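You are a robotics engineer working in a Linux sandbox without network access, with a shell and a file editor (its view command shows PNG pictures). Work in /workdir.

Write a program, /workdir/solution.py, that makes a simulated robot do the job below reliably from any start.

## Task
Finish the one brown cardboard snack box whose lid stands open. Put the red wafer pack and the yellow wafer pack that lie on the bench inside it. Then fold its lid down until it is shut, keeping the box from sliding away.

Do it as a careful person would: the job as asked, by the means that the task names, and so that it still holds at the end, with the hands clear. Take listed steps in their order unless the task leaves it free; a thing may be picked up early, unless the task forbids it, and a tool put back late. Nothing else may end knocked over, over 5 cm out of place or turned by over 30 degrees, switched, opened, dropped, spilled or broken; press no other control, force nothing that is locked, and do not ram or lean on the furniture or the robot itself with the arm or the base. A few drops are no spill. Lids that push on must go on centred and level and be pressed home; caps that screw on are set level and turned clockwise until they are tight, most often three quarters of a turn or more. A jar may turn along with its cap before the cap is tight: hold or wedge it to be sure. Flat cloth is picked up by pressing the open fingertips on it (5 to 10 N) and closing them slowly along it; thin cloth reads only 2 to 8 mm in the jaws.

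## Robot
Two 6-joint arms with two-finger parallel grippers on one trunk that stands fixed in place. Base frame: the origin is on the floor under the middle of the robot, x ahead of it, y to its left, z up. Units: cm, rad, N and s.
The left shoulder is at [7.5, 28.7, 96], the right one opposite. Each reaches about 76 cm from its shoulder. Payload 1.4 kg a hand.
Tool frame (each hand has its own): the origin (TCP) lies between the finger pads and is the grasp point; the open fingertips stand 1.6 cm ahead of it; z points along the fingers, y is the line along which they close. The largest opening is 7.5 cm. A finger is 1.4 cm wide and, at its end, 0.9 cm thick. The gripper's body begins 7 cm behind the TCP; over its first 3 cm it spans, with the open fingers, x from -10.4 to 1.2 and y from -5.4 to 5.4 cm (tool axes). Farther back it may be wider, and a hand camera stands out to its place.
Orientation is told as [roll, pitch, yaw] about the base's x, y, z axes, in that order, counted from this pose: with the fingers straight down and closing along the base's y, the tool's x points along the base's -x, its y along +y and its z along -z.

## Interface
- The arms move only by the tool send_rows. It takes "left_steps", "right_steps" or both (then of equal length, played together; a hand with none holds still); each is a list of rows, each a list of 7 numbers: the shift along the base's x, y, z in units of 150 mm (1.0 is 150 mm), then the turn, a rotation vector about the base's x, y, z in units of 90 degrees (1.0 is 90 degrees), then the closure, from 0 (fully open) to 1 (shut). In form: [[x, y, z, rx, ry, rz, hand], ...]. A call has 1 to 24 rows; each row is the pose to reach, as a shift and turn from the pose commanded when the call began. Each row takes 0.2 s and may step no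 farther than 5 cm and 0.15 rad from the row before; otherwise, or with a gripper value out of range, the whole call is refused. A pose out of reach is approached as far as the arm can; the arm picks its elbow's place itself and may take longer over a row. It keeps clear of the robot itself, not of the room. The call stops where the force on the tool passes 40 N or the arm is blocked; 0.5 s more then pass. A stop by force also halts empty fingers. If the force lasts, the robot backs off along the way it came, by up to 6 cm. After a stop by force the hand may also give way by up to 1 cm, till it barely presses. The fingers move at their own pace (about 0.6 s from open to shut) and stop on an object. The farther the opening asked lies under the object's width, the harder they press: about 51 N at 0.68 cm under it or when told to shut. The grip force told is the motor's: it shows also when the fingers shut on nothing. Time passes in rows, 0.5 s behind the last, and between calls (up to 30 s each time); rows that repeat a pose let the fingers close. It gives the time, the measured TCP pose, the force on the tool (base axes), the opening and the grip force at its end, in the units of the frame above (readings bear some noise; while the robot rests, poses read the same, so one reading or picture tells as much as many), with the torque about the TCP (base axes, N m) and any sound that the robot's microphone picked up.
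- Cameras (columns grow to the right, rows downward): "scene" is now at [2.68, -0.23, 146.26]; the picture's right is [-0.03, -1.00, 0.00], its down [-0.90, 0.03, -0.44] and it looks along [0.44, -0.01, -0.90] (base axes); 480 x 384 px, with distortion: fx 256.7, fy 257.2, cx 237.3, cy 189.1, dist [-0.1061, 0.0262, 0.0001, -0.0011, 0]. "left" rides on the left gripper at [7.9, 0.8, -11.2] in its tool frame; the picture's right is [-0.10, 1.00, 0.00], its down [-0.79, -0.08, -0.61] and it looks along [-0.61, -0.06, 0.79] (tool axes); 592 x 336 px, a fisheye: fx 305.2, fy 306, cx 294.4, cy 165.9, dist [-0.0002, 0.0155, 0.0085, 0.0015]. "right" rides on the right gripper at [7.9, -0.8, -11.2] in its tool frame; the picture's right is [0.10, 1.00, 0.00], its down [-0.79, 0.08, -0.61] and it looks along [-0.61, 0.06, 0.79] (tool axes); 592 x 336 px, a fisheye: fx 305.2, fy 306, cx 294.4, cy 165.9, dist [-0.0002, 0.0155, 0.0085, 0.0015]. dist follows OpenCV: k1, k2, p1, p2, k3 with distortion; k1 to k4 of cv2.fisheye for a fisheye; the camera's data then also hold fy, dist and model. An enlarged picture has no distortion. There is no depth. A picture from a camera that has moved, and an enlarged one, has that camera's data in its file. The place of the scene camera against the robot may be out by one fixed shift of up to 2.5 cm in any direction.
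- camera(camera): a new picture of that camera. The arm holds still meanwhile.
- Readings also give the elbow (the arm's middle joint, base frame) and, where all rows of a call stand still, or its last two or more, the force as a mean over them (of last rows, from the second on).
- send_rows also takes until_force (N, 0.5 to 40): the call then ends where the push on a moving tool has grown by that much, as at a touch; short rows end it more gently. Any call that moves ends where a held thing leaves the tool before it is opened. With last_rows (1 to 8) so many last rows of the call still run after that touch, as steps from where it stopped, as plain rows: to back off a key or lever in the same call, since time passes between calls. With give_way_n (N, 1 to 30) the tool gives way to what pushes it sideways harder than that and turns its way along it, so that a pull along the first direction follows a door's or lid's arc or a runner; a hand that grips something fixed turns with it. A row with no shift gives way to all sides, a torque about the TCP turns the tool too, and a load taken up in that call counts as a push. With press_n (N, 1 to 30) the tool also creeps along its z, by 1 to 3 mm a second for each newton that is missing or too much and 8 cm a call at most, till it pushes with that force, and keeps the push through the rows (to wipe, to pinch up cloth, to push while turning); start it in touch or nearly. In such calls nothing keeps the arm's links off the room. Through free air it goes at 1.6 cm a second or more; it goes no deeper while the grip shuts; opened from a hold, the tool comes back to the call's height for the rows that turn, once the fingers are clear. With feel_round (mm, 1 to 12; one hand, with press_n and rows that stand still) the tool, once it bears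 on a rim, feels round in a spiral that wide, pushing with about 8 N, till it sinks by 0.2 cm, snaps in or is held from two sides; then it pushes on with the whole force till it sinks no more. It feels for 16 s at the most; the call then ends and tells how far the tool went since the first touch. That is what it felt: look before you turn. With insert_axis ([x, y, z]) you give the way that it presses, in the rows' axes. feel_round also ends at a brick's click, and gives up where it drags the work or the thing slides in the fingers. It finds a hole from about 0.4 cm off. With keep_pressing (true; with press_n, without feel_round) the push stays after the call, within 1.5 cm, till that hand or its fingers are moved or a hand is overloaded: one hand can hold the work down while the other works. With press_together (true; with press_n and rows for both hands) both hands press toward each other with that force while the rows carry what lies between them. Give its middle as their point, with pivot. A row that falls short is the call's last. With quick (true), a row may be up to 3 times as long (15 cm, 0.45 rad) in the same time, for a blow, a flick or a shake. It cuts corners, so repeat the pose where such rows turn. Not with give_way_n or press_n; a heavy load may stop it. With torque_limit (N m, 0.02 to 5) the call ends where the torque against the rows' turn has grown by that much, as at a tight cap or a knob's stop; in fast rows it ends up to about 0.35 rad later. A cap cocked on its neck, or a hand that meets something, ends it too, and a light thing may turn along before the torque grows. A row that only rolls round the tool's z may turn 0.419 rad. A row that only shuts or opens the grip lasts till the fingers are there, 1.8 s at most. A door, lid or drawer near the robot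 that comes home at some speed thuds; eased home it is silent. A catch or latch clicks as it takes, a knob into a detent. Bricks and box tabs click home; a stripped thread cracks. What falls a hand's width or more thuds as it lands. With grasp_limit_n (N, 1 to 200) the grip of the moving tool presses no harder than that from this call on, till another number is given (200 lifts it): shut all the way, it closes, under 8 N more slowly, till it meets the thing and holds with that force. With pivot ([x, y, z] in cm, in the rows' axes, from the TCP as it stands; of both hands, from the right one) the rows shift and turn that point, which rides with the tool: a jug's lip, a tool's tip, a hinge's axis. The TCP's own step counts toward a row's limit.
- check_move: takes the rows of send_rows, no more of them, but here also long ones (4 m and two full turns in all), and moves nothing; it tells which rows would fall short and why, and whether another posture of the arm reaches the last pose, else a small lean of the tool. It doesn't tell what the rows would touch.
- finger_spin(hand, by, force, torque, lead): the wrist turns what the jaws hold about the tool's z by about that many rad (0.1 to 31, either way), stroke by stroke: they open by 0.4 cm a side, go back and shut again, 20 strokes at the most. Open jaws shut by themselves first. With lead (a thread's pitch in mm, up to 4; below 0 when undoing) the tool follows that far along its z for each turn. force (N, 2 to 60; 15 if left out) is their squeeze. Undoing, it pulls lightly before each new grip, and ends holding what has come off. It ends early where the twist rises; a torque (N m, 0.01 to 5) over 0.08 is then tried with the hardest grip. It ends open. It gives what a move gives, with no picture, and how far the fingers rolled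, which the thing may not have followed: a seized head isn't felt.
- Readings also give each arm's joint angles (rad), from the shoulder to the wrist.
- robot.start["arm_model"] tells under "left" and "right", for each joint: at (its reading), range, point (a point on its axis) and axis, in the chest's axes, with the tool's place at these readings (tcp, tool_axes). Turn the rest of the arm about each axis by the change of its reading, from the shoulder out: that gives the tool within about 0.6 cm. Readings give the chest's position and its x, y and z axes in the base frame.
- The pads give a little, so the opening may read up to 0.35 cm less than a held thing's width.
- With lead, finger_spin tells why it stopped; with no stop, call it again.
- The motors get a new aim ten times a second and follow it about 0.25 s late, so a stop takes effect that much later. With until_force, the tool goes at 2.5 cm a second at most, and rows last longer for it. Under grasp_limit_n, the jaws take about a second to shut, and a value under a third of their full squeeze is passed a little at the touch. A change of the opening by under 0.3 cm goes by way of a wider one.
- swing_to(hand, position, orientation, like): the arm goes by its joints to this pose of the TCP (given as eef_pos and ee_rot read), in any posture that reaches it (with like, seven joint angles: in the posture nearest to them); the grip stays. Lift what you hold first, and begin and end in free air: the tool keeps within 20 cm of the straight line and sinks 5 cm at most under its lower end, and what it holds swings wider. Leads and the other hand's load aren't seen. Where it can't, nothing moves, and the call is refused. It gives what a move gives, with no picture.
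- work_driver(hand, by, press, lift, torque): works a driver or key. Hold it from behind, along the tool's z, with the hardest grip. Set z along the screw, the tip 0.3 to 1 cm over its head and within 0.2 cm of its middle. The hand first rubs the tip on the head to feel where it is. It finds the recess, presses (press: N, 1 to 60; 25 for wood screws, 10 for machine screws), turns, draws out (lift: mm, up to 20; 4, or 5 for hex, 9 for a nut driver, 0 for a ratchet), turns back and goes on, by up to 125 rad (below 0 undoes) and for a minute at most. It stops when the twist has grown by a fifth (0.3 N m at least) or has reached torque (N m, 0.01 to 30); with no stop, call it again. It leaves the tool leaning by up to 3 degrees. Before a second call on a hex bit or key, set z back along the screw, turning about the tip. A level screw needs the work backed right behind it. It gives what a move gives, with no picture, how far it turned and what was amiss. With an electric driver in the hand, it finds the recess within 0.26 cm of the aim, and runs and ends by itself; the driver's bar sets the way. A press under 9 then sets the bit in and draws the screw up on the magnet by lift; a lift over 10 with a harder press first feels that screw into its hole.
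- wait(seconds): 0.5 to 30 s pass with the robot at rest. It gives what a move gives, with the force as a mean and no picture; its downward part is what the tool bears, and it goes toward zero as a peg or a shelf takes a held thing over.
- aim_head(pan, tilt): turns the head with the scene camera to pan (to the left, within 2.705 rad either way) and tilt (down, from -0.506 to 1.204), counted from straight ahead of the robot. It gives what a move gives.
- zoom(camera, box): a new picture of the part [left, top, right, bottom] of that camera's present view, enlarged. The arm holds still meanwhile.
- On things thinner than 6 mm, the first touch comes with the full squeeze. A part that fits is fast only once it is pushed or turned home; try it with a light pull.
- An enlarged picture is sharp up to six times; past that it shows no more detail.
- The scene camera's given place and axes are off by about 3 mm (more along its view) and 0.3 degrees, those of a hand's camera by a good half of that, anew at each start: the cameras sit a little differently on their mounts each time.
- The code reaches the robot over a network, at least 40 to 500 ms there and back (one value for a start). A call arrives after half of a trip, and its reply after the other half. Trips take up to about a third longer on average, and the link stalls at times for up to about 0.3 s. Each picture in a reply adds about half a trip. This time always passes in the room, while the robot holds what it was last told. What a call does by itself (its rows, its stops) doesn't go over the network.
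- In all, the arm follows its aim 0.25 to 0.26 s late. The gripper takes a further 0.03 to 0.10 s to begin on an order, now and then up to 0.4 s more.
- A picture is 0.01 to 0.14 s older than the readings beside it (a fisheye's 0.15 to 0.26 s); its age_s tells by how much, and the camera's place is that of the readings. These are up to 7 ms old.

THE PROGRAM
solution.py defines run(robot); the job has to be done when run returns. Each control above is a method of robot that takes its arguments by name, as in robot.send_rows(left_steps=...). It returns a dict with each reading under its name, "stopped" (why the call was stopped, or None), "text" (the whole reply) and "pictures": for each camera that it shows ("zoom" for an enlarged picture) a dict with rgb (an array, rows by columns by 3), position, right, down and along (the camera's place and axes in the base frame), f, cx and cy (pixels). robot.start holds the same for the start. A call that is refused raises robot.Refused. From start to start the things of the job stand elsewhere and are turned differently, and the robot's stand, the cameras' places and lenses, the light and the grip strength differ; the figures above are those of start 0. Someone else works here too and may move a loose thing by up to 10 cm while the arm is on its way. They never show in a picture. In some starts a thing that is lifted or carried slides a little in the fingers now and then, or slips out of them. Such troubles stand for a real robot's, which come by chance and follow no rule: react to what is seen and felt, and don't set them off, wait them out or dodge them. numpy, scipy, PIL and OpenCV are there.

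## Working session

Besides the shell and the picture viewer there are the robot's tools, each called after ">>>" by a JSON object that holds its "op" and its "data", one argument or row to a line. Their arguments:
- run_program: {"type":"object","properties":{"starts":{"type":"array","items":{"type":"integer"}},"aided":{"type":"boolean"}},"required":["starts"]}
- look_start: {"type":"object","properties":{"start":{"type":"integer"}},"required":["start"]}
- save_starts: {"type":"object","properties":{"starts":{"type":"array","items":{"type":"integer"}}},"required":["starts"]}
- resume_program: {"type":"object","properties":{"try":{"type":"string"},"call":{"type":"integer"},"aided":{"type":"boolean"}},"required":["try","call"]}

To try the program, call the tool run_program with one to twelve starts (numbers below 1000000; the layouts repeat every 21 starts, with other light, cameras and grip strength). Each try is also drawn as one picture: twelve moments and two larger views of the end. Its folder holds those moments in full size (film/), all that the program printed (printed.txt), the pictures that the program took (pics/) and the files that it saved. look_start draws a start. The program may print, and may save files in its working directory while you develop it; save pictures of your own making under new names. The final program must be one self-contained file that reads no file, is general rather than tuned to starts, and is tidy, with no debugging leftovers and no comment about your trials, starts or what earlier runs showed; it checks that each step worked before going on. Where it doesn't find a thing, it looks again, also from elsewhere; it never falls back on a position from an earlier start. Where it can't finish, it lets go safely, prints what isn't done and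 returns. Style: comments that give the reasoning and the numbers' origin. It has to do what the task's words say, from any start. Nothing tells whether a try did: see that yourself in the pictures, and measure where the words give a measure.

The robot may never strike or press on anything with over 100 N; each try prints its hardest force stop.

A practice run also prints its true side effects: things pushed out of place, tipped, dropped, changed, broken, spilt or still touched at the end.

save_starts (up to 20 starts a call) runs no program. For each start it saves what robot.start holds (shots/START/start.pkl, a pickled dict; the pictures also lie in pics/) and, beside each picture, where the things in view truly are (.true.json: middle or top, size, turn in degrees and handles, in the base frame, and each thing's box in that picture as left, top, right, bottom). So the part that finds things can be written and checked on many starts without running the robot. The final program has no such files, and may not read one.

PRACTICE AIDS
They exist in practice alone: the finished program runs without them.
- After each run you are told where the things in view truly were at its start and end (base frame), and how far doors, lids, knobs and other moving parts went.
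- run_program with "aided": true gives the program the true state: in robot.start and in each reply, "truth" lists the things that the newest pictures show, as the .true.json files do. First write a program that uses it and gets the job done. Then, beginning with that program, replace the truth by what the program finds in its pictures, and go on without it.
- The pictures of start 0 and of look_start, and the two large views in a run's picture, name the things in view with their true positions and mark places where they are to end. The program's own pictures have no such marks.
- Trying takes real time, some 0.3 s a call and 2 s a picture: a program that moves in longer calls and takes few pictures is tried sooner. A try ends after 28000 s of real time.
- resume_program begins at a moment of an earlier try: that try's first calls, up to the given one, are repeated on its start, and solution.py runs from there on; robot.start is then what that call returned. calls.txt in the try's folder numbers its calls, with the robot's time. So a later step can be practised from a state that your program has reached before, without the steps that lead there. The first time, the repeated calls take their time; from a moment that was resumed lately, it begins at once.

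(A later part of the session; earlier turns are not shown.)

```bash
cd /workdir; cat src/d_job.py
```

```text
# ------------------------------------------------------------------------------- the hands

SQUEEZE = 20.0           # N: ample for 25 g, and gentle on wafers
SHUT = rad(2.5)          # the lid's edge then stands 0.5 cm high at most
ROWS_PER_CALL = 24
TRIES = 9                # for each pack and the lid; a pack takes three if it is dragged and regripped
USUAL_LEAD = Pose(0.4 * Z, np.eye(3))    # an arm rests from 1.3 cm under its command to 0.5 over it


class Setback(Exception):
    """A step has not worked; the job goes on from a new look at the bench."""


def difference(a, b):
    """The distance and the angle between two poses."""
    return np.linalg.norm(a.p - b.p), np.linalg.norm(rotvec(a.R @ b.R.T))


def near(a, b):
    """Whether two poses differ by no more than a hand's readings stray between postures."""
    distance, angle = difference(a, b)
    return distance < 1.6 and angle < 0.15


def like(pack, other):
    """A pack looks much the same turned over or end for end: the reading of it nearest to other."""
    turns = [pack.R * signs for signs in ((1, 1, 1), (-1, -1, 1), (1, -1, -1), (-1, 1, -1))]
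    return Pose(pack.p, max(turns, key=lambda R: np.trace(R.T @ other.R)))


class Hand(Arm):
    """An arm that is driven and read, with its camera and what it holds."""

    def __init__(self, robot, side):
        super().__init__(side)
        self.robot = robot
        self.note(robot.start)
        self.command = self.reading
        self.lead = Pose(0 * Z, np.eye(3))      # how far the command must lead a soft arm
        self.closure = 0.0
        self.sighted = False                    # whether shift and slack have been measured
        self.colour = self.seat = None          # the pack in the jaws and its pose there
        self.origin = None                      # where that pack lay, and the pose it was lifted to
        picture = robot.start["pictures"][side]
        self.mount = compose(invert(self.reading), camera_of(picture))
        # This window enlarges to a square that runs from the palm to 9 degrees past the tool's z.
        rows, columns = picture["rgb"].shape[:2]
        self.window = [int(0.17 * columns), 0, int(0.83 * columns), int(0.66 * rows)]

    def note(self, reply):
        angles = reply[self.side + "_ee_rot"]
        self.reading = Pose(np.array(reply[self.side + "_eef_pos"], float),
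                            Rotation.from_euler("xyz", angles).as_matrix() @ DOWN)
        self.width = reply[self.side + "_width"]

    @property
    def pose(self):
        return self.from_reading(self.reading)

    @property
    def held(self):
        return self.seat and gripped(self.seat)

    def send(self, commands, **options):
        """Play poses, told like the readings, as one row each.

        Rows count from the pose last commanded.  A stop sets that to the reading; a row that is out of
        reach leaves it as far short of the row as the reply tells.
        """
        for first in range(0, len(commands), ROWS_PER_CALL):
            part = commands[first:first + ROWS_PER_CALL]
            rows = [[*((a.p - self.command.p) / 15).tolist(),
                     *(rotvec(a.R @ self.command.R.T) / (np.pi / 2)).tolist(), self.closure] for a in part]
            reply = self.robot.send_rows(**{self.side + "_steps": rows}, **options)
            self.note(reply)
            self.command = part[-1]
            if reply["stopped"] or "out of reach" in reply["text"]:
                self.command, self.lead = self.reading, USUAL_LEAD
                short = re.search(r"row (\d+):.*short by ([\d.]+) cm", reply["text"])
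                if short and not reply["stopped"]:
                    pull = part[int(short[1]) - 1].p - self.reading.p
                    self.command = shifted(self.reading, unit(pull + 1e-9) * short_of(float(short[2]), np.linalg.norm(pull)))
                raise Setback(f"the {self.side} arm was stopped ({reply['stopped'] or 'out of reach'})")

    def within_reach(self, command):
        """A row that is out of reach would end its call."""
        return arm_at(self.side, joints_for(self.side, command)[0].clip(LOWEST + 0.02, HIGHEST - 0.02))[0]

    def follow(self, poses, steps):
        """Go straight from pose to pose, so many cm and at most 0.1 rad a row, and come to rest."""
        commands = [self.command]
        for pose, step in zip(poses, np.broadcast_to(steps, len(poses))):
            start, aim = commands[-1], self.to_reading(pose)
            aim = self.within_reach(Pose(aim.p + self.lead.p, self.lead.R @ aim.R))
            shift, swing = aim.p - start.p, rotvec(aim.R @ start.R.T)
            count = 1 + int(max(np.linalg.norm(shift) / step, np.linalg.norm(swing) / 0.1))
            commands += [self.within_reach(Pose(start.p + t * shift, rot(t * swing) @ start.R))
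                         for t in np.arange(1, count + 1) / count]
        self.send(commands[1:] + commands[-1:])

    def settle(self, pose, step=1.2):
        """Go to a pose, and make up for sag and friction until the reading is within 2 mm of it."""
        self.follow([pose], step)
        for _ in range(3):
            distance, angle = difference(pose, self.pose)
            if distance < 0.2 and angle < 0.025 or distance > 3:
                break
            # A lead of 2 cm presses with 12 N; what needs more is in the way.
            lead = self.lead.p + 0.8 * (pose.p - self.pose.p)
            self.lead = Pose(lead / max(1, np.linalg.norm(lead) / 2),
                             rot(0.6 * rotvec(pose.R @ self.pose.R.T).clip(-0.05, 0.05)) @ self.lead.R)
            self.follow([pose], step)
        if difference(pose, self.pose)[0] > 1.2:
            self.lead, self.sighted = USUAL_LEAD, False
            raise Setback(f"the {self.side} hand is held up on its way")

    def sweep(self, corners):
        """Turn the joints evenly from corner to corner, more slowly with a load."""
        step, poses = 3.2 if self.held is None else 2.4, []
        for a, b in zip(corners, corners[1:]):
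            fine = self.tool(np.linspace(a, b, 9))
            length = np.linalg.norm(np.diff(fine.p, axis=0), axis=1).sum()
            count = int(np.ceil(max(length / step, np.abs(b - a).max() / 0.09) - 0.01))
            if count:
                way = self.tool(np.linspace(a, b, count + 1)[1:])
                poses += [take(way, k) for k in (*range(count), -1)]     # a pause keeps the corner
        self.lead = USUAL_LEAD
        if poses:
            self.follow(poses, 4.5)

    def open_to(self, width):
        self.closure = float(np.clip(1 - width / FULL_OPENING, 0, 1))

    def work_jaws(self, width):
        """Under a limit the jaws take a second; the rows last longer than that."""
        self.open_to(width)
        self.send([self.command] * 6, grasp_limit_n=SQUEEZE)

    def holds(self):
        """The pads give 0.35 cm; shut on nothing, they read next to nothing."""
        return self.held is not None and abs(self.width - 2 * self.held.half[1]) < 0.7

    def look(self):
        """A view from the hand's camera, less the hand itself.  The picture also renews the reading."""
        picture = self.robot.zoom(camera=self.side, box=self.window)["pictures"]["zoom"]
        self.reading = compose(camera_of(picture), invert(self.mount))
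        return View(picture, compose(self.pose, self.mount)).without(hand_solids(self.pose, self.width))

    def align(self, seen, known):
        """Take it for an error of the readings that a thing, known to be here, is seen there.

        The turn is laid to the three wrist joints, so that it carries over to other postures.
        """
        true = compose(compose(known, invert(seen)), self.pose)
        turned = Pose(self.reading.p + (self.reading.R - true.R) @ WRIST, true.R)
        change = joints_for(self.side, turned)[0] - joints_for(self.side, self.reading)[0]
        self.slack = np.array([0, 0, 0, change[1:4].sum(), *change[4:]])
        self.shift = true.p - self.bent(self.reading, self.slack).p

    def parking(self):
        """Beside the trunk and higher than anything on the bench, out of the head camera's way."""
        return self.from_reading(Pose(BASE * [1, SIDE[self.side], 1] + [17, 16 * SIDE[self.side], 4], DOWN))


# --------------------------------------------------------------------------------- the job


class Job:
    def __init__(self, robot):
        self.robot = robot
        self.hands = [Hand(robot, side) for side in SIDE]
        self.room = self.surface = None
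        self.overview = None     # the head camera's whole picture, by which enlargements are aimed
        self.stowed = {}         # packs that a hand has seen in the box, in the box's frame
        self.tries = Counter()

    def other(self, hand):
        return self.hands[hand is self.hands[0]]

    # ---- seeing with the head

    def aim_head(self, pan, tilt):
        self.robot.aim_head(pan=pan, tilt=tilt)
        self.overview = self.robot.camera(camera="scene")["pictures"]["scene"]

    def behind_arms(self, view, hands):
        """The view less the arms, drawn 1.5 cm thicker than they are, and their loads."""
        angles = rad(np.arange(0, 360, 30))
        circle = np.column_stack([np.cos(angles), np.sin(angles)]) @ view.camera.R[:, :2].T
        solids = [centre + (radius + 1.5) * circle
                  for hand in hands for centre, radius in zip(*hand.outline(hand.pose, hand.width))
                  if to_local(view.camera, centre)[2] > radius]
        solids += [to_world(compose(hand.pose, hand.held.pose), corners(hand.held.half + 0.7))
                   for hand in hands if hand.held]
        return view.without(solids)

    def head_view(self, points):
        """An enlargement that holds the points; it gains nothing past six times."""
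        whole = View(self.overview, camera_of(self.overview))
        size, pixels = np.array(whole.free.shape[::-1]), whole.project(points)
        half = size / 2 * np.clip(1.1 * (np.ptp(pixels, axis=0) / size).max(), 1 / 6, 1)
        middle = np.clip((pixels.min(0) + pixels.max(0)) / 2, half, size - half)
        window = [int(value) for value in (*(middle - half), *(middle + half))]
        picture = self.robot.zoom(camera="scene", box=window)["pictures"]["zoom"]
        return self.behind_arms(View(picture, camera_of(picture)), self.hands)

    def bench_view(self):
        bench = self.room.bench if self.room else BENCH_GUESS
        return self.head_view(np.column_stack(grid(*zip(WORK_LOW, WORK_HIGH), (bench, bench + 10))))

    def box_view(self, box):
        """Takes in the lid both as it is thought to stand and fully open."""
        points = np.concatenate([box_shape(angle).faces.reshape(-1, 3) for angle in (box.lid, LID_OPEN)])
        return self.head_view(to_world(box.pose, 1.1 * points))

    def measure_box(self, box):
        """The box and its lid's angle from an enlargement, if it stands within 2 cm of box."""
        view = self.box_view(box)
        spread = BOX_SPREAD if self.room is None else (3, 3, 0.05, *BOX_SPREAD[3:])
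        fit = fit_nearby(view, box_shape(box.lid), box.pose, 2.0, spread)
        if fit.count < 100:
            return None
        for _ in range(2):
            lid = measure_lid(view, Box(fit.pose, box.lid))
            fit = fit_edges(view, box_shape(lid), fit.pose, spread, (5, 3, 2, 2), box.pose)
        if fit.score < GOOD_FIT:
            return None
        place = np.append(fit.pose.p[:2], self.room.bench if self.room else fit.pose.p[2])
        return Box(Pose(place, turn(Z, yaw_of(fit.pose.R))), lid)

    def find_box(self):
        """Look for the box where it was, then on the whole bench.  Tells whether it was found."""
        box = self.room and self.measure_box(self.room.box)
        if not box:
            view = self.bench_view()
            tries = ([(lid, self.room.bench) for lid in (self.room.box.lid, LID_OPEN, rad(90))] if self.room
                     else [(LID_OPEN, BENCH_GUESS + more) for more in (0, -7, 7)])
            for lid, bench in dict.fromkeys(tries):
                guess = search_box(view, lid, bench)
                box = guess and self.measure_box(Box(guess.pose, lid))
                if box:
                    break
        if box:
            self.room = Room(box, self.room.packs if self.room else {})
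            for colour, pack in self.stowed.items():
                self.room = self.room.having(colour, compose(box.pose, pack))
        return bool(box)

    def watch_box(self):
        """Make sure, as far as the arms let the head see it, that box and lid have not been moved."""
        box = self.room.box
        view = self.box_view(box)
        fit = fit_edges(view, box_shape(box.lid), box.pose, (1, 1, 0.05, *BOX_SPREAD[3:]), (6, 4, 2, 2))
        distance, angle = difference(fit.pose, box.pose)
        if fit.count > 120 and (fit.score < GOOD_FIT - 0.05 or distance > 0.8 or angle > 0.08):
            raise Setback("the box is not where it was")
        if abs(measure_lid(view, Box(fit.pose, box.lid)) - box.lid) > rad(6):
            raise Setback("the lid is not where it was")

    def survey(self):
        """Clear the view and find the box and the packs anew."""
        if self.room and any(difference(hand.pose, hand.parking())[0] > 5 for hand in self.hands):
            self.find_box()                             # the way out has to go round it
        for hand in self.hands:
            if not hand.holds():
                hand.colour = hand.seat = None
            self.park(hand)
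        # The head moves the camera a little as it turns, and so shows the bench from elsewhere.
        for pan, tilt in ((0.0, 0.95), (0.3, 0.8), (-0.3, 1.1)):
            if pan or not self.overview or abs(self.overview["along"][1]) > 0.1:
                self.aim_head(pan, tilt)
            if self.find_box():
                return self.find_packs()
        self.withdraw()                                 # an arm with a load may be hiding it
        raise Setback("the box cannot be found")

    def seek_pack(self, colour, views, least):
        """The best fit, of at least some score, in enlargements of where the views show the colour."""
        fits = [find_pack(self.head_view(middle + corners(np.array([7, 7, 2]))), colour, self.room.box)
                for view in views for _, middle in blobs_on_bench(view, colour, self.room.bench)]
        return max((fit for fit in fits if fit and fit.score > least), key=lambda fit: fit.score, default=None)

    def find_packs(self):
        """A pack that a hand has seen in the box counts as in it until the head sees it outside."""
        box, view, packs = self.room.box, self.bench_view(), {}
        around = view.without([to_world(box.pose, 1.1 * box_shape(0).faces.reshape(-1, 3))])
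        for colour in sorted(set(COLOURS) - {hand.colour for hand in self.hands}):
            stowed = colour in self.stowed
            fit = self.seek_pack(colour, [around], CLEAR_PACK) if stowed else self.seek_pack(colour, [view], LIKELY_PACK)
< truncated lines 292-335 >
...t the box.  Tells whether that worked.

        At first they add up the head camera's 2.5 cm and the hand's 2 cm and 6 degrees; later only
        what a change of posture does to them.
        """
        span, shift, twist = (2.0, 0.5, 0.02) if hand.sighted else (6.5, 2.5, 0.07)
        box, view = self.room.box, self.behind_arms(view, [self.other(hand)])
        if hand.seat:
            view = view.without([to_world(compose(hand.pose, hand.seat), corners(PACK + 0.2))])
        fit = fit_nearby(view, box_shape(box.lid), box.pose, span, (shift,) * 3 + (twist,) * 3, hand.pose.p)
        if fit.count < 60:                              # too little is in sight to tell either way
            return False
        # From close by the card's thickness blurs the fit; one that bears out the last may be poorer.
        hand.sighted = fit.score > GOOD_FIT - 0.08 * (hand.sighted and near(fit.pose, box.pose))
        if hand.sighted:
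            hand.align(fit.pose, box.pose)
        return hand.sighted

    def visit_box(self, hand, colour=None):
        """Look at the box from above, from up to three places, until it is measured and, if a colour
        is named, that pack is seen in it or clearly seen elsewhere.  Returns the pack's best fit."""
        hand.open_to(FULL_OPENING)
        fits, seen = [], False
        for pose in box_looks(hand, self.room, 3.5 if hand.sighted else 6.5):
            self.travel(hand, pose)
            view = hand.look()
            self.watch_box()
            if not (hand.sighted and self.sight_box(hand, view) or self.sight_box(hand, view)):
                continue
            seen, view.camera = True, compose(hand.pose, hand.mount)
            # In the box a pack may lie on the other.
            fit = colour and find_pack(view, colour, self.room.box, (0, 2 * PACK[2]), 0.4, 0.03)
            fits += [fit] if fit else []
            if not colour or fit and fit.score > (0.75 if self.room.in_box(fit.pose) else SURE_PACK):
                break
        if not seen:
            raise Setback(f"the {hand.side} hand does not see the box")
        return max(fits, key=lambda fit: fit.score + 0.1 * self.room.in_box(fit.pose), default=None)

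    def planned(self, make, hands_of):
        """Make a plan.  The errors of a hand's readings shift its reach by centimetres, so a hand that
        the plan needs, or that may yet make one possible, first measures them and the plan is made anew."""
        while True:
            plan = make()
            hand = next((h for h in self.hands if not h.sighted and (not plan or h in hands_of(plan))), None)
            if not hand:
                return plan
            self.park(self.other(hand))
            self.visit_box(hand)

    def look_for(self, hand, colour):
        """Look into and round the box for a pack.  Tells whether it was found."""
        fit = self.visit_box(hand, colour)
        if fit:
            self.room = self.room.having(colour, fit.pose)
            if self.room.in_box(fit.pose):
                self.stowed[colour] = compose(invert(self.room.box.pose), fit.pose)
        return bool(fit)

    def sight_pack(self, hand, colour):
        """Measure the pack with the hand's camera, and note its place."""
        known = self.room.packs[colour]
        height = max(to_world(known, corners(PACK))[:, 2].min() - self.room.bench, 0)
        fit = find_pack(hand.look(), colour, self.room.box, height + np.array([0, -0.8, 0.8]), 0.7, 0.025, known)
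        known = fit and like(known, fit.pose)
        if not fit or fit.score < CLEAR_PACK and not near(fit.pose, known):
            raise Setback(f"the {colour} pack is not where it was")
        # A slight tilt is more likely the hand's error than the pack's.
        swing = rotvec(fit.pose.R @ known.R.T)
        level = np.hypot(*swing[:2]) < 0.12
        self.room = self.room.having(colour, Pose(fit.pose.p, turn(Z, swing[2]) @ known.R) if level else fit.pose)

    def sight_load(self, hand, view):
        """Make sure that the pack is still held, and measure how it sits between the jaws."""
        if not hand.holds():
            raise Setback(f"the {hand.colour} pack has slipped out")
        view = copy.copy(view)
        view.camera = hand.mount
        fit = find_held(view, hand.colour, hand.seat)
        if fit:
            hand.seat = fit.pose

    # ---- the packs

    def fetch(self, colour, grasp):
        """Grip the pack, steering by the hand's camera on the way down, and lift it.

        Returns False if the pack lies so differently that it needs a new plan.
        """
        hand, planned, pose = grasp.arm, self.room.packs[colour], grasp.pose
        self.park(self.other(hand))
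        hand.open_to(GRIP_OPENING)
        self.travel(hand, backed(pose, HOVER))
        self.watch_box()
        try:
            for back in (3.0, 0.0, 0.0):
                self.sight_pack(hand, colour)
                pack = self.room.packs[colour]
                planned = like(planned, pack)
                followed = compose(pack, compose(invert(planned), grasp.pose))
                if not near(pack, planned) or hand.reach(followed) < 0.4:
                    return False
                pose = followed
                hand.settle(backed(pose, back))
            hand.work_jaws(0)
            hand.seat = seat_after(hand.pose, pack)
            if not hand.holds():
                hand.seat = None
                hand.work_jaws(GRIP_OPENING)
                raise Setback(f"the grip on the {colour} pack has failed")
            hand.colour, hand.origin = colour, (pack, shifted(pose, grasp.lift))
            self.room = self.room.without(colour)
            hand.follow([shifted(pose, 0.8 * Z), shifted(pose, grasp.lift)], 1.0)
        finally:
            if not hand.seat:
                hand.follow([backed(pose, HOVER)], 1.5)
        self.sight_load(hand, hand.look())
        return True

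    def drag(self, colour):
        """Slide a pack that no hand can grip out into the open."""
        plan = self.planned(lambda: drag_plan(self.hands, self.room, colour, self.surface), lambda plan: [plan.arm])
        if not plan:
            raise Setback(f"the {colour} pack lies where no hand can get at it")
        _, hand, touch, step = plan
        self.park(self.other(hand))
        hand.open_to(0)
        self.approach(hand, over(touch))
        press = shifted(touch, -1.2 * Z)                # about 7 N, and still short of the bench
        hand.follow([touch, press, shifted(press, step), shifted(touch, step), shifted(over(touch), step)], 0.7)

    def let_go(self, hand, release):
        """Lower the pack from the entry, open the jaws a little and draw them out the same way."""
        try:
            hand.settle(release.entry)
            try:
                hand.settle(release.pose, 1.0)
            except Setback:
                if not self.room.in_box(compose(hand.pose, hand.seat)):
                    raise
            if difference(hand.pose, release.pose)[0] > 0.5:    # the pack has come to rest early: ease off
                hand.lead = USUAL_LEAD
                hand.follow([hand.pose], 1.0)
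            if not hand.holds():
                raise Setback(f"the {hand.colour} pack has slipped out")
            hand.work_jaws(2 * hand.held.half[1] + RELEASE_GAP)
            hand.colour = hand.seat = None
        finally:
            hand.follow([release.entry], 1.2)

    def put_in_box(self, hand, side_costs):
        """Returns False, with the pack still held, if the hand cannot line it up with the box."""
        colour = hand.colour
        for _ in range(4):
            release, planned = release_in_box(hand, self.room, hand.held, side_costs), hand.seat
            if not release:
                break
            self.travel(hand, release.entry)
            view = hand.look()
            self.sight_load(hand, view)
            self.watch_box()
            self.sight_box(hand, view)
            if not hand.sighted:                        # a better view is too high up to take a load to
                break
            # The plan stands if it is still in reach and the pack has slid less than the clearance allows.
            distance, angle = difference(like(hand.seat, planned), planned)
            if distance + 0.5 * PACK[0] * angle < 0.6 and hand.reach(stack([release.entry, release.pose])).min() > 0.4:
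                self.let_go(hand, release)
                if not self.look_for(hand, colour):
                    raise Setback(f"the {colour} pack is not to be seen in the box")
                return True
        return False

    def put_on_bench(self, hand, spot=None):
        """Lay the pack on the spot, else where it came from, else on the nearest bare place that serves."""
        pack = hand.origin[0]
        places = sorted(self.surface.spots, key=lambda place: np.linalg.norm(place - pack.p))[:60:3]
        frames = [Pose(np.append(place[:2], self.room.bench), turn(Z, yaw_of(pack.R))) for place in [pack.p] + places]
        for frame in filter(None, [spot] + frames):
            release = best_release(hand, self.room, hand.held, frame, spot_landings(rad([0, -15, 15])), 5.0)
            if release:
                self.travel(hand, release.entry)
                return self.let_go(hand, release)
        raise Setback(f"the {hand.colour} pack cannot be put down")

    def pick_up(self, colour, side_costs):
        """Plan a grip and make it, anew if the hand finds the pack elsewhere.  Returns the plan, if any."""
        for _ in range(4):
            plan = self.planned(lambda: grip_plan(self.hands, self.room, colour, self.surface.spots, side_costs),
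                                lambda plan: [plan.grasp.arm])
            if not plan or self.fetch(colour, plan.grasp):
                return plan
        raise Setback(f"the {colour} pack does not keep its place")

    def stow(self, colour):
        """One step toward having this pack in the box."""
        hand = next((hand for hand in self.hands if hand.colour == colour), None)
        if not hand and (colour not in self.room.packs or self.room.over_floor(self.room.packs[colour])):
            # The head does not see it, or only over the box's wall: the hands have to look.
            for looker in self.hands:
                if self.look_for(looker, colour):
                    break
                self.park(looker)
            else:
                raise Setback(f"the {colour} pack cannot be found")
            if colour in self.stowed:
                return
        side_costs = costs_of_sides(self.hands, self.room, colour)
        if not hand:
            plan = self.pick_up(colour, side_costs)
            if not plan:
                return self.drag(colour)
            hand = plan.grasp.arm
            if plan.spot:
                return self.put_on_bench(hand, plan.spot)
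        if not self.put_in_box(hand, side_costs):
            self.put_on_bench(hand)

    # ---- the lid

    def fold_lid(self):
        """One stroke of one hand from behind the lid, while the other stops the box from sliding."""
        plan = self.planned(lambda: stroke_plan(self.hands, self.room), lambda plan: [plan.pusher, plan.holder])
        if not plan:
            raise Setback("no hand can get behind the lid")
        pusher, holder, box = plan.pusher, plan.holder, self.room.box
        for hand in self.hands:
            self.park(hand)
            hand.open_to(0)
        if holder:
            self.approach(holder, before_stop(box, plan.stop))
            holder.settle(shifted(plan.stop, -0.5 * box.pose.R[:, 1]), 0.8)     # not to push the box itself
        poses, slants = push_poses(box, plan.R, plan.touch, plan.angles)
        poses = [take(poses, k) for k in range(len(plan.angles))]
        before, behind = way_behind(box, poses[0], slants[0])
        self.approach(pusher, before)
        pusher.settle(behind)
        # The last 20 degrees go slowly, to ease the lid home.
        steps = np.where(plan.angles < rad(15), 0.12, 1.0)
        pusher.follow(poses[:plan.leave + 1], steps[:plan.leave + 1])
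        self.room = self.room.with_lid(plan.angles[plan.leave])
        if holder and plan.leave + 1 < len(poses):
            holder.follow([before_stop(box, plan.stop)], 1.2)
            self.park(holder)
        # Going 0.8 cm farther than the shut lid presses its crease home with about 5 N.
        press = shifted(poses[-1], -0.8 * Z * (plan.angles[-1] == 0))
        pusher.follow(poses[plan.leave + 1:] + [press], np.append(steps[plan.leave + 1:], 0.15))
        self.room = self.room.with_lid(plan.angles[-1])
        pusher.follow(way_behind(self.room.box, poses[-1], slants[-1])[::-1], 1.0)
        if holder and plan.leave + 1 == len(poses):
            holder.follow([before_stop(box, plan.stop)], 1.2)

    def approach(self, hand, pose):
        self.travel(hand, pose)
        view = hand.look()
        self.watch_box()
        self.sight_box(hand, view)
        if not hand.sighted:
            raise Setback(f"the {hand.side} hand is not where it is thought to be")
        hand.settle(pose)

    # ---- the whole

    def undone(self):
        left = [f"the {colour} pack is not in the box" for colour in COLOURS if colour not in self.stowed]
        return left if self.room and self.room.box.lid < SHUT else left + ["the lid is not shut"]

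    def next_step(self):
        """The colour of the pack to see to, the one in a hand first, or "lid" once both are in."""
        loose = [hand.colour for hand in self.hands if hand.held]
        loose = loose or [colour for colour in COLOURS if colour not in self.stowed]
        return min(loose or ["lid"], key=lambda step: self.tries[step] // 3)

    def work(self):
        """Look, do the next step that is wanting, and look again, until none is or one is hopeless."""
        while self.tries["look"] < TRIES:
            step = "look"
            try:
                self.survey()
                step = self.next_step()
                if not self.undone() or self.tries[step] == TRIES:
                    return
                self.tries[step] += 1
                if step == "lid":
                    self.fold_lid()
                else:
                    self.stow(step)
            except (Setback, self.robot.Refused) as trouble:
                self.tries["look"] += step == "look"
                print(f"Looking again: {trouble}.")

    def withdraw(self):
        for hand in self.hands:
            try:
                if hand.holds():
                    self.put_on_bench(hand)
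                self.park(hand)
            except (Setback, self.robot.Refused) as trouble:
                print(f"Could not withdraw: {trouble}.")


def run(robot):
    job = Job(robot)
    job.work()
    job.withdraw()
    undone = job.undone()
    print("Not done: " + "; ".join(undone) + "." if undone else "Both packs are in the box and its lid is shut.")
```

```bash
cd /workdir; sed -n 286,340p src/d_job.py; grep -vE "^\s+- (settle|fit_nearby|align|measure_box)" runs/036_start21/log.txt | sed -n 110,260p | cut -c1-210
```

```text
        """A pack that a hand has seen in the box counts as in it until the head sees it outside."""
        box, view, packs = self.room.box, self.bench_view(), {}
        around = view.without([to_world(box.pose, 1.1 * box_shape(0).faces.reshape(-1, 3))])
        for colour in sorted(set(COLOURS) - {hand.colour for hand in self.hands}):
            stowed = colour in self.stowed
            fit = self.seek_pack(colour, [around], CLEAR_PACK) if stowed else self.seek_pack(colour, [view], LIKELY_PACK)
            if not fit and not stowed:
                # Face down, a pack shows too little of its colour for a view of the whole bench.
                tiles = work_places(24, self.room.bench) + [12, 12, 0]
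                views = [self.head_view(tile + corners(np.array([13, 13, 2]))) for tile in tiles]
                fit = self.seek_pack(colour, views, CLEAR_PACK)
            if fit and not (stowed and self.room.over_floor(fit.pose)):
                packs[colour] = fit.pose
                self.stowed.pop(colour, None)
            elif stowed:
                packs[colour] = compose(box.pose, self.stowed[colour])
        self.room = Room(box, packs)
        if not any(hand.held for hand in self.hands):   # an arm with a load hides much of the bench
            self.surface = Surface(view, box, packs.values())

    # ---- moving about, and seeing with the hands

    def travel(self, hand, goal, margin=3.0):
        other = self.other(hand)
        width = max(hand.width, FULL_OPENING * (1 - hand.closure))
        corners = route(hand, self.room, self.surface, goal, width, hand.held, other.outline(other.pose, other.width),
                        margin if hand.sighted else margin + 3)
        if corners is None:
            raise Setback(f"the {hand.side} arm has no free way")
        hand.sweep(corners)

    def park(self, hand):
        """Take the hand out of the head camera's way.  With a load it stays low over the bench."""
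        goal = hand.parking()
        if hand.held:
            places = [shifted(hand.origin[1], up * Z) for up in (0, 6, 12, 18)]
            goal = max(places, key=lambda pose: min(hand.clearance(self.room, pose, hand.width, hand.held), 2.5))
        if difference(hand.pose, goal)[0] > 3:
            if self.room:
                self.travel(hand, goal, 4.0)
            else:                                       # the hands begin well above the bench
                hand.follow([goal], 3.2)
        # Parked and empty, a hand rests within 0.6 cm and 0.02 rad of its command; if it seems not to, the
        # record of the command has gone astray.
        distance, angle = difference(hand.command, hand.reading)
        if not hand.held and (distance > 0.9 or angle > 0.04):
            hand.command = hand.reading

    def sight_box(self, hand, view):
        """Measure the errors of the hand's readings against the box.  Tells whether that worked.

        At first they add up the head camera's 2.5 cm and the hand's 2 cm and 6 degrees; later only
        what a change of posture does to them.
        """
        span, shift, twist = (2.0, 0.5, 0.02) if hand.sighted else (6.5, 2.5, 0.07)
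   > put_in_box left [1.46 0.64 0.   0.39]
     carry: highest 11.6 length 30 least x 44
     - travel left P([46.2 -1.9 82.7] z[-0.18 -0.29 -0.94] y59) -> None err [0.16 0.21 0.67] 0.8 lead [0.  0.  0.4] w3.93 [0.7s]
        T pack [49.6, -8.6, 75.4] -63.0 127 box [48.0, -4.7, 71.1] 148.0 pack [46.5, -3.0, 81.7] 59.0 1 lid 120.5 
     - find_held v102 yellow P([-1.2  0.   1.3] z[-0.34 -0.   -0.94] y1) -> Fit(1.05 n102 P([-1.1 -0.   1.2] z[-0.34  0.   -0.94] y1))  [0.1s]
     - sight_load left v102 -> None P([-1.1 -0.   1.2] z[-0.34  0.   -0.94] y1) w3.93 [0.1s]
     release Rel(4.6 P([46.2 -1.9 76.5] z[-0.18 -0.29 -0.94] y59) [2.2 0.  1.6]) pack at P([45.4 -3.1 75.8] z[-0. -0.  1.] y58) bench 71.87
     > let_go left Rel(4.6 P([46.2 -1.9 76.5] z[-0.18 -0.29 -0.94] y59) [2.2 0.  1.6])
          T pack [49.6, -8.6, 75.4] -63.0 127 box [48.0, -4.7, 71.1] 148.0 pack [45.5, -3.3, 72.1] 44.0 0 lid 120.5 
       - work_jaws left 4.90 -> None 4.92 [0.0s]
     > look_for left yellow
       > visit_box left yellow
         - travel left P([46.4 -2.6 91.9] z[ 0.17 -0.37 -0.91] y115) -> None err [-0.07  0.2  -0.54] 1.5 lead [0.  0.  0.4] w7.52 [0.2s]
            T pack [49.5, -8.5, 75.4] -62.0 127 box [47.9, -4.7, 71.1] 149.0 pack [45.4, -3.2, 72.1] 45.0 0 lid 120.3 
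         - find_pack v113 yellow -> Fit(1.10 n149 P([44.7 -2.9 72.8] z[-0.03  0.03  1.  ] y44))  [0.4s]
       < visit_box  -> Fit(1.10 n149 P([44.7 -2.9 72.8] z[-0.03  0.03  1.  ] y44))  [1.7s]
     < look_for  -> True  [1.7s]
   < put_in_box  -> True  [4.3s]
 > survey 
   - travel left P([ 22.7  46.1 100.4] z[-0.02 -0.04 -1.  ] y-179) 4.00 -> None err [ 0.47 -0.12  0.31] 0.5 lead [0.  0.  0.4] w7.52 [0.3s]
   > find_packs 
     - find_pack v119 red -> Fit(0.92 n173 P([49.  -8.2 75.9] z[-0.39  0.69  0.61] y-61))  [6.6s]
     surface 210 [ 45.75 -54.    71.87] [77.   34.75 71.87]
 > stow red
   > look_for left red
     > visit_box left red
       - travel left P([46.3 -2.5 91.9] z[ 0.17 -0.37 -0.91] y115) -> None err [0.17 0.04 0.63] 0.5 lead [0.  0.  0.4] w7.52 [0.1s]
       - find_pack v121 red -> Fit(0.82 n116 P([48.8 -7.8 77.1] z[-0.37  0.56  0.74] y116))  [11.0s]
       - travel left P([43.3 -1.1 89.8] z[ 0.31 -0.26 -0.91] y140) -> None err [ 0.14  0.24 -0.37] 1.2 lead [0.  0.  0.4] w7.52 [0.1s]
       - find_pack v124 red -> None  [0.1s]
       - travel left P([45.2 -3.8 91.9] z[ 0.39 -0.1  -0.91] y165) -> None err [0.09 0.07 0.77] 0.7 lead [0.  0.  0.4] w7.52 [0.1s]
       - find_pack v127 red -> Fit(0.82 n173 P([48.9 -8.2 76.1] z[-0.39  0.68  0.62] y-62))  [9.7s]
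     < visit_box  -> Fit(0.82 n173 P([48.9 -8.2 76.1] z[-0.39  0.68  0.62] y-62))  [23.8s]
   < look_for  -> True  [23.8s]
   - costs_of_sides red -> [0. 0. 0. 0.]  [0.0s]
   - direct_plan red [0. 0. 0. 0.] -> None  [1.0s]
   - relay_plan red [0. 0. 0. 0.] inf -> None  [1.8s]
   > drag red
     - drag_plan red -> Drag(7.2 left P([47.9 -7.  78.1] z[ 0.37 -0.33 -0.87] y167) [0.87 4.92 0.  ])  [22.5s]
     > approach left P([46.8 -6.  81.7] z[ 0.37 -0.33 -0.87] y167)
       - travel left P([46.8 -6.  81.7] z[ 0.37 -0.33 -0.87] y167) -> None err [ 0.03 -0.39  1.  ] 0.7 lead [0.  0.  0.4] w2.68 [0.3s]
 > survey 
      T pack [50.2, -9.1, 75.4] -62.0 127 box [48.6, -5.2, 71.1] 149.0 pack [46.1, -3.6, 72.1] 45.0 0 lid 119.8 
   - travel left P([ 22.3  45.8 100.7] z[-0.03 -0.03 -1.  ] y-179) 4.00 -> None err [ 0.31 -0.01  0.25] 0.5 lead [0.  0.  0.4] w0.0 [1.1s]
   > find_packs 
     - find_pack v142 red -> Fit(0.92 n172 P([49.7 -8.8 75.9] z[-0.39  0.69  0.61] y-61))  [9.6s]
     surface 209 [ 45.75 -54.    71.87] [77.   34.75 71.87]
 > stow red
   > look_for left red
     > visit_box left red
       - travel left P([44.1 -1.7 89.8] z[ 0.31 -0.26 -0.91] y140) -> None err [-0.33  0.18  0.63] 0.5 lead [0.  0.  0.4] w7.48 [0.3s]
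       - find_pack v144 red -> None  [0.1s]
       - travel left P([43.2 -1.9 89.5] z[ 0.31 -0.26 -0.91] y59) -> None err [ 0.05  0.12 -0.26] 1.0 lead [0.  0.  0.4] w7.48 [0.2s]
       - find_pack v147 red -> Fit(0.88 n107 P([49.4 -8.3 77.1] z[ 0.39 -0.72 -0.57] y120))  [14.1s]
       - travel left P([46.  -2.7 90.4] z[ 0.09 -0.19 -0.98] y35) -> None err [-0.11 -0.07  0.83] 0.4 lead [0.  0.  0.4] w7.48 [0.1s]
       - find_pack v150 red -> Fit(0.89 n176 P([49.5 -8.8 76.2] z[-0.37  0.71  0.61] y118))  [12.3s]
     < visit_box  -> Fit(0.89 n176 P([49.5 -8.8 76.2] z[-0.37  0.71  0.61] y118))  [30.2s]
   < look_for  -> True  [30.2s]
   - costs_of_sides red -> [0. 0. 0. 0.]  [0.0s]
   - direct_plan red [0. 0. 0. 0.] -> None  [1.1s]
   - relay_plan red [0. 0. 0. 0.] inf -> None  [2.0s]
   > drag red
     - drag_plan red -> Drag(7.2 left P([48.6 -7.6 78.2] z[ 0.37 -0.33 -0.87] y167) [0.87 4.92 0.  ])  [6.7s]
     > approach left P([47.5 -6.6 81.8] z[ 0.37 -0.33 -0.87] y167)
       - travel left P([47.5 -6.6 81.8] z[ 0.37 -0.33 -0.87] y167) -> None err [-0.04 -0.23  1.16] 1.1 lead [0.  0.  0.4] w0.0 [0.3s]
 > survey 
      T pack [50.8, -9.6, 75.4] -61.0 127 box [49.0, -5.8, 71.1] 150.0 pack [46.5, -4.0, 72.1] 49.0 0 lid 119.9 
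   - travel left P([ 22.2  45.5 100.8] z[-0.04 -0.03 -1.  ] y-179) 4.00 -> None err [ 0.3  -0.02  0.52] 0.4 lead [0.  0.  0.4] w0.0 [0.6s]
   > find_packs 
     - find_pack v166 red -> Fit(0.92 n175 P([50.2 -9.3 76.1] z[-0.41  0.69  0.6 ] y120))  [4.3s]
     surface 209 [ 45.75 -54.    71.87] [77.   34.75 71.87]
 > stow red
   > look_for left red
     > visit_box left red
       - travel left P([44.5 -2.2 89.8] z[ 0.31 -0.26 -0.91] y140) -> None err [-0.18  0.26  0.7 ] 0.4 lead [0.  0.  0.4] w7.45 [0.1s]
       - find_pack v168 red -> None  [0.1s]
       - travel left P([43.6 -2.4 89.5] z[ 0.31 -0.26 -0.91] y59) -> None err [-0.01  0.17 -0.3 ] 1.1 lead [0.  0.  0.4] w7.45 [0.1s]
       - find_pack v171 red -> Fit(0.89 n141 P([49.4 -7.8 78.5] z[ 0.4  -0.82 -0.41] y123))  [18.7s]
       - travel left P([46.5 -3.2 90.4] z[ 0.09 -0.19 -0.98] y35) -> None err [-0.09 -0.08  0.79] 0.8 lead [0.  0.  0.4] w7.45 [0.1s]
       - find_pack v174 red -> Fit(0.90 n177 P([50.1 -9.3 76.2] z[-0.38  0.7   0.61] y119))  [18.8s]
     < visit_box  -> Fit(0.90 n177 P([50.1 -9.3 76.2] z[-0.38  0.7   0.61] y119))  [40.9s]
   < look_for  -> True  [40.9s]
   - costs_of_sides red -> [0. 0. 0. 0.]  [0.0s]
   - direct_plan red [0. 0. 0. 0.] -> None  [1.3s]
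   - relay_plan red [0. 0. 0. 0.] inf -> None  [2.4s]
   > drag red
     - drag_plan red -> Drag(7.2 left P([49.1 -8.1 78.2] z[ 0.37 -0.33 -0.87] y167) [0.87 4.92 0.  ])  [9.3s]
     > approach left P([48.  -7.1 81.8] z[ 0.37 -0.33 -0.87] y167)
       - travel left P([48.  -7.1 81.8] z[ 0.37 -0.33 -0.87] y167) -> None err [ 0.06 -0.16  1.17] 0.9 lead [0.  0.  0.4] w0.03 [0.5s]
 > survey 
      T pack [51.4, -10.2, 75.4] -61.0 127 box [49.6, -6.3, 71.1] 150.0 pack [47.1, -4.3, 72.1] 50.0 0 lid 119.8 
   - travel left P([ 22.3  45.5 100.9] z[-0.04 -0.04 -1.  ] y-179) 4.00 -> None err [ 0.25 -0.16  0.19] 0.2 lead [0.  0.  0.4] w0.03 [1.1s]
   > find_packs 
     - find_pack v191 red -> Fit(0.93 n175 P([50.8 -9.9 76.1] z[-0.41  0.69  0.6 ] y-60))  [8.1s]
     surface 208 [ 45.75 -54.    71.87] [77.   34.75 71.87]
 > stow red
   > look_for left red
     > visit_box left red
       - travel left P([45.1 -2.8 89.8] z[ 0.31 -0.26 -0.91] y140) -> None err [-0.2   0.14  0.7 ] 0.4 lead [0.  0.  0.4] w7.49 [0.2s]
       - find_pack v193 red -> None  [0.1s]
       - travel left P([44.3 -3.  89.5] z[ 0.31 -0.26 -0.91] y59) -> None err [ 0.01  0.03 -0.29] 1.2 lead [0.  0.  0.4] w7.49 [0.2s]
       - find_pack v196 red -> Fit(0.84 n146 P([49.9 -8.2 78.3] z[ 0.43 -0.86 -0.27] y126))  [18.9s]
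       - travel left P([47.1 -3.8 90.4] z[ 0.09 -0.19 -0.98] y35) -> None err [-0.12 -0.15  0.79] 0.8 lead [0.  0.  0.4] w7.49 [0.1s]
       - find_pack v199 red -> Fit(0.87 n176 P([50.7 -9.9 76.2] z[-0.38  0.7   0.61] y-61))  [21.3s]
     < visit_box  -> Fit(0.87 n176 P([50.7 -9.9 76.2] z[-0.38  0.7   0.61] y-61))  [45.1s]
   < look_for  -> True  [45.1s]
   - costs_of_sides red -> [0. 0. 0. 0.]  [0.0s]
   - direct_plan red [0. 0. 0. 0.] -> None  [1.0s]
   - relay_plan red [0. 0. 0. 0.] inf -> None  [2.0s]
   > drag red
     - drag_plan red -> Drag(7.1 left P([49.7 -8.7 78.2] z[ 0.37 -0.33 -0.87] y167) [0.87 4.92 0.  ])  [9.4s]
     > approach left P([48.6 -7.7 81.8] z[ 0.37 -0.33 -0.87] y167)
       - travel left P([48.6 -7.7 81.8] z[ 0.37 -0.33 -0.87] y167) -> None err [-0.08 -0.22  1.13] 1.0 lead [0.  0.  0.4] w0.0 [0.4s]
 > survey 
      T pack [52.0, -10.6, 75.4] -61.0 126 box [50.2, -6.7, 71.1] 150.0 pack [47.6, -4.6, 72.1] 52.0 0 lid 119.7 
   - travel left P([ 22.2  45.6 100.8] z[-0.04 -0.03 -1.  ] y-179) 4.00 -> None err [0.25 0.12 0.36] 0.3 lead [0.  0.  0.4] w0.0 [0.8s]
   > find_packs 
     - find_pack v215 red -> Fit(0.93 n174 P([ 51.5 -10.3  76. ] z[-0.41  0.69  0.6 ] y-60))  [8.9s]
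     surface 208 [ 45.75 -54.    71.87] [77.   34.75 71.87]
 > stow red
   > look_for left red
     > visit_box left red
       - travel left P([45.7 -3.2 89.8] z[ 0.31 -0.26 -0.91] y140) -> None err [-0.46 -0.02  0.87] 0.5 lead [0.  0.  0.4] w7.49 [0.2s]
       - find_pack v217 red -> None  [0.1s]
       - travel left P([44.8 -3.4 89.5] z[ 0.31 -0.26 -0.91] y59) -> None err [ 0.03  0.22 -0.31] 1.3 lead [0.  0.  0.4] w7.49 [0.2s]
       - find_pack v220 red -> Fit(0.87 n142 P([ 51.2 -10.1  76.6] z[ 0.35 -0.74 -0.57] y121))  [20.3s]
       - travel left P([44.9 -2.8 95.8] z[ 0.39 -0.1  -0.91] y-152) -> None err [-0.12 -0.28  0.73] 0.9 lead [0.  0.  0.4] w7.49 [0.3s]
       - find_pack v224 red -> Fit(0.90 n170 P([ 51.4 -10.3  76.1] z[-0.42  0.66  0.62] y120))  [13.8s]
     < visit_box  -> Fit(0.90 n170 P([ 51.4 -10.3  76.1] z[-0.42  0.66  0.62] y120))  [39.4s]
   < look_for  -> True  [39.4s]
   - costs_of_sides red -> [0. 0. 0. 0.]  [0.0s]
   - direct_plan red [0. 0. 0. 0.] -> None  [1.2s]
   - relay_plan red [0. 0. 0. 0.] inf -> None  [2.1s]
   > drag red
     - drag_plan red -> Drag(7.1 left P([50.4 -9.2 78.1] z[ 0.38 -0.33 -0.87] y167) [0.87 4.92 0.  ])  [14.0s]
     > approach left P([49.3 -8.2 81.7] z[ 0.38 -0.33 -0.87] y167)
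       - travel left P([49.3 -8.2 81.7] z[ 0.38 -0.33 -0.87] y167) -> None err [-0.08 -0.09  1.06] 0.7 lead [0.  0.  0.4] w3.11 [0.2s]
 > survey 
      T pack [52.8, -11.4, 75.4] -60.0 127 box [51.0, -7.5, 71.1] 151.0 pack [48.3, -5.2, 72.1] 53.0 0 lid 119.7 
   - travel left P([ 22.5  46.  100.7] z[-0.03 -0.03 -1.  ] y-179) 4.00 -> None err [0.3  0.15 0.36] 0.3 lead [0.  0.  0.4] w0.0 [0.8s]
   > find_packs 
     - find_pack v239 red -> Fit(0.93 n172 P([ 52.3 -11.1  76. ] z[-0.43  0.66  0.61] y-59))  [9.3s]
     surface 208 [ 45.75 -54.    71.87] [77.   34.75 71.87]
 > stow red
   > look_for left red
     > visit_box left red
       - travel left P([46.5 -4.  89.8] z[ 0.31 -0.26 -0.91] y140) -> None err [0.08 0.05 0.73] 0.6 lead [0.  0.  0.4] w7.44 [0.2s]
       - find_pack v241 red -> None  [0.1s]
       - travel left P([45.6 -4.2 89.5] z[ 0.31 -0.26 -0.91] y59) -> None err [-0.06  0.22 -0.4 ] 1.0 lead [0.  0.  0.4] w7.44 [0.1s]
       - find_pack v244 red -> Fit(0.83 n171 P([ 52.  -11.   76.4] z[-0.36  0.71  0.6 ] y-59))  [15.0s]
       - travel left P([45.7 -3.5 95.8] z[ 0.39 -0.11 -0.91] y-152) -> None err [-0.29 -0.24  0.28] 0.9 lead [0.  0.  0.4] w7.44 [0.2s]
```

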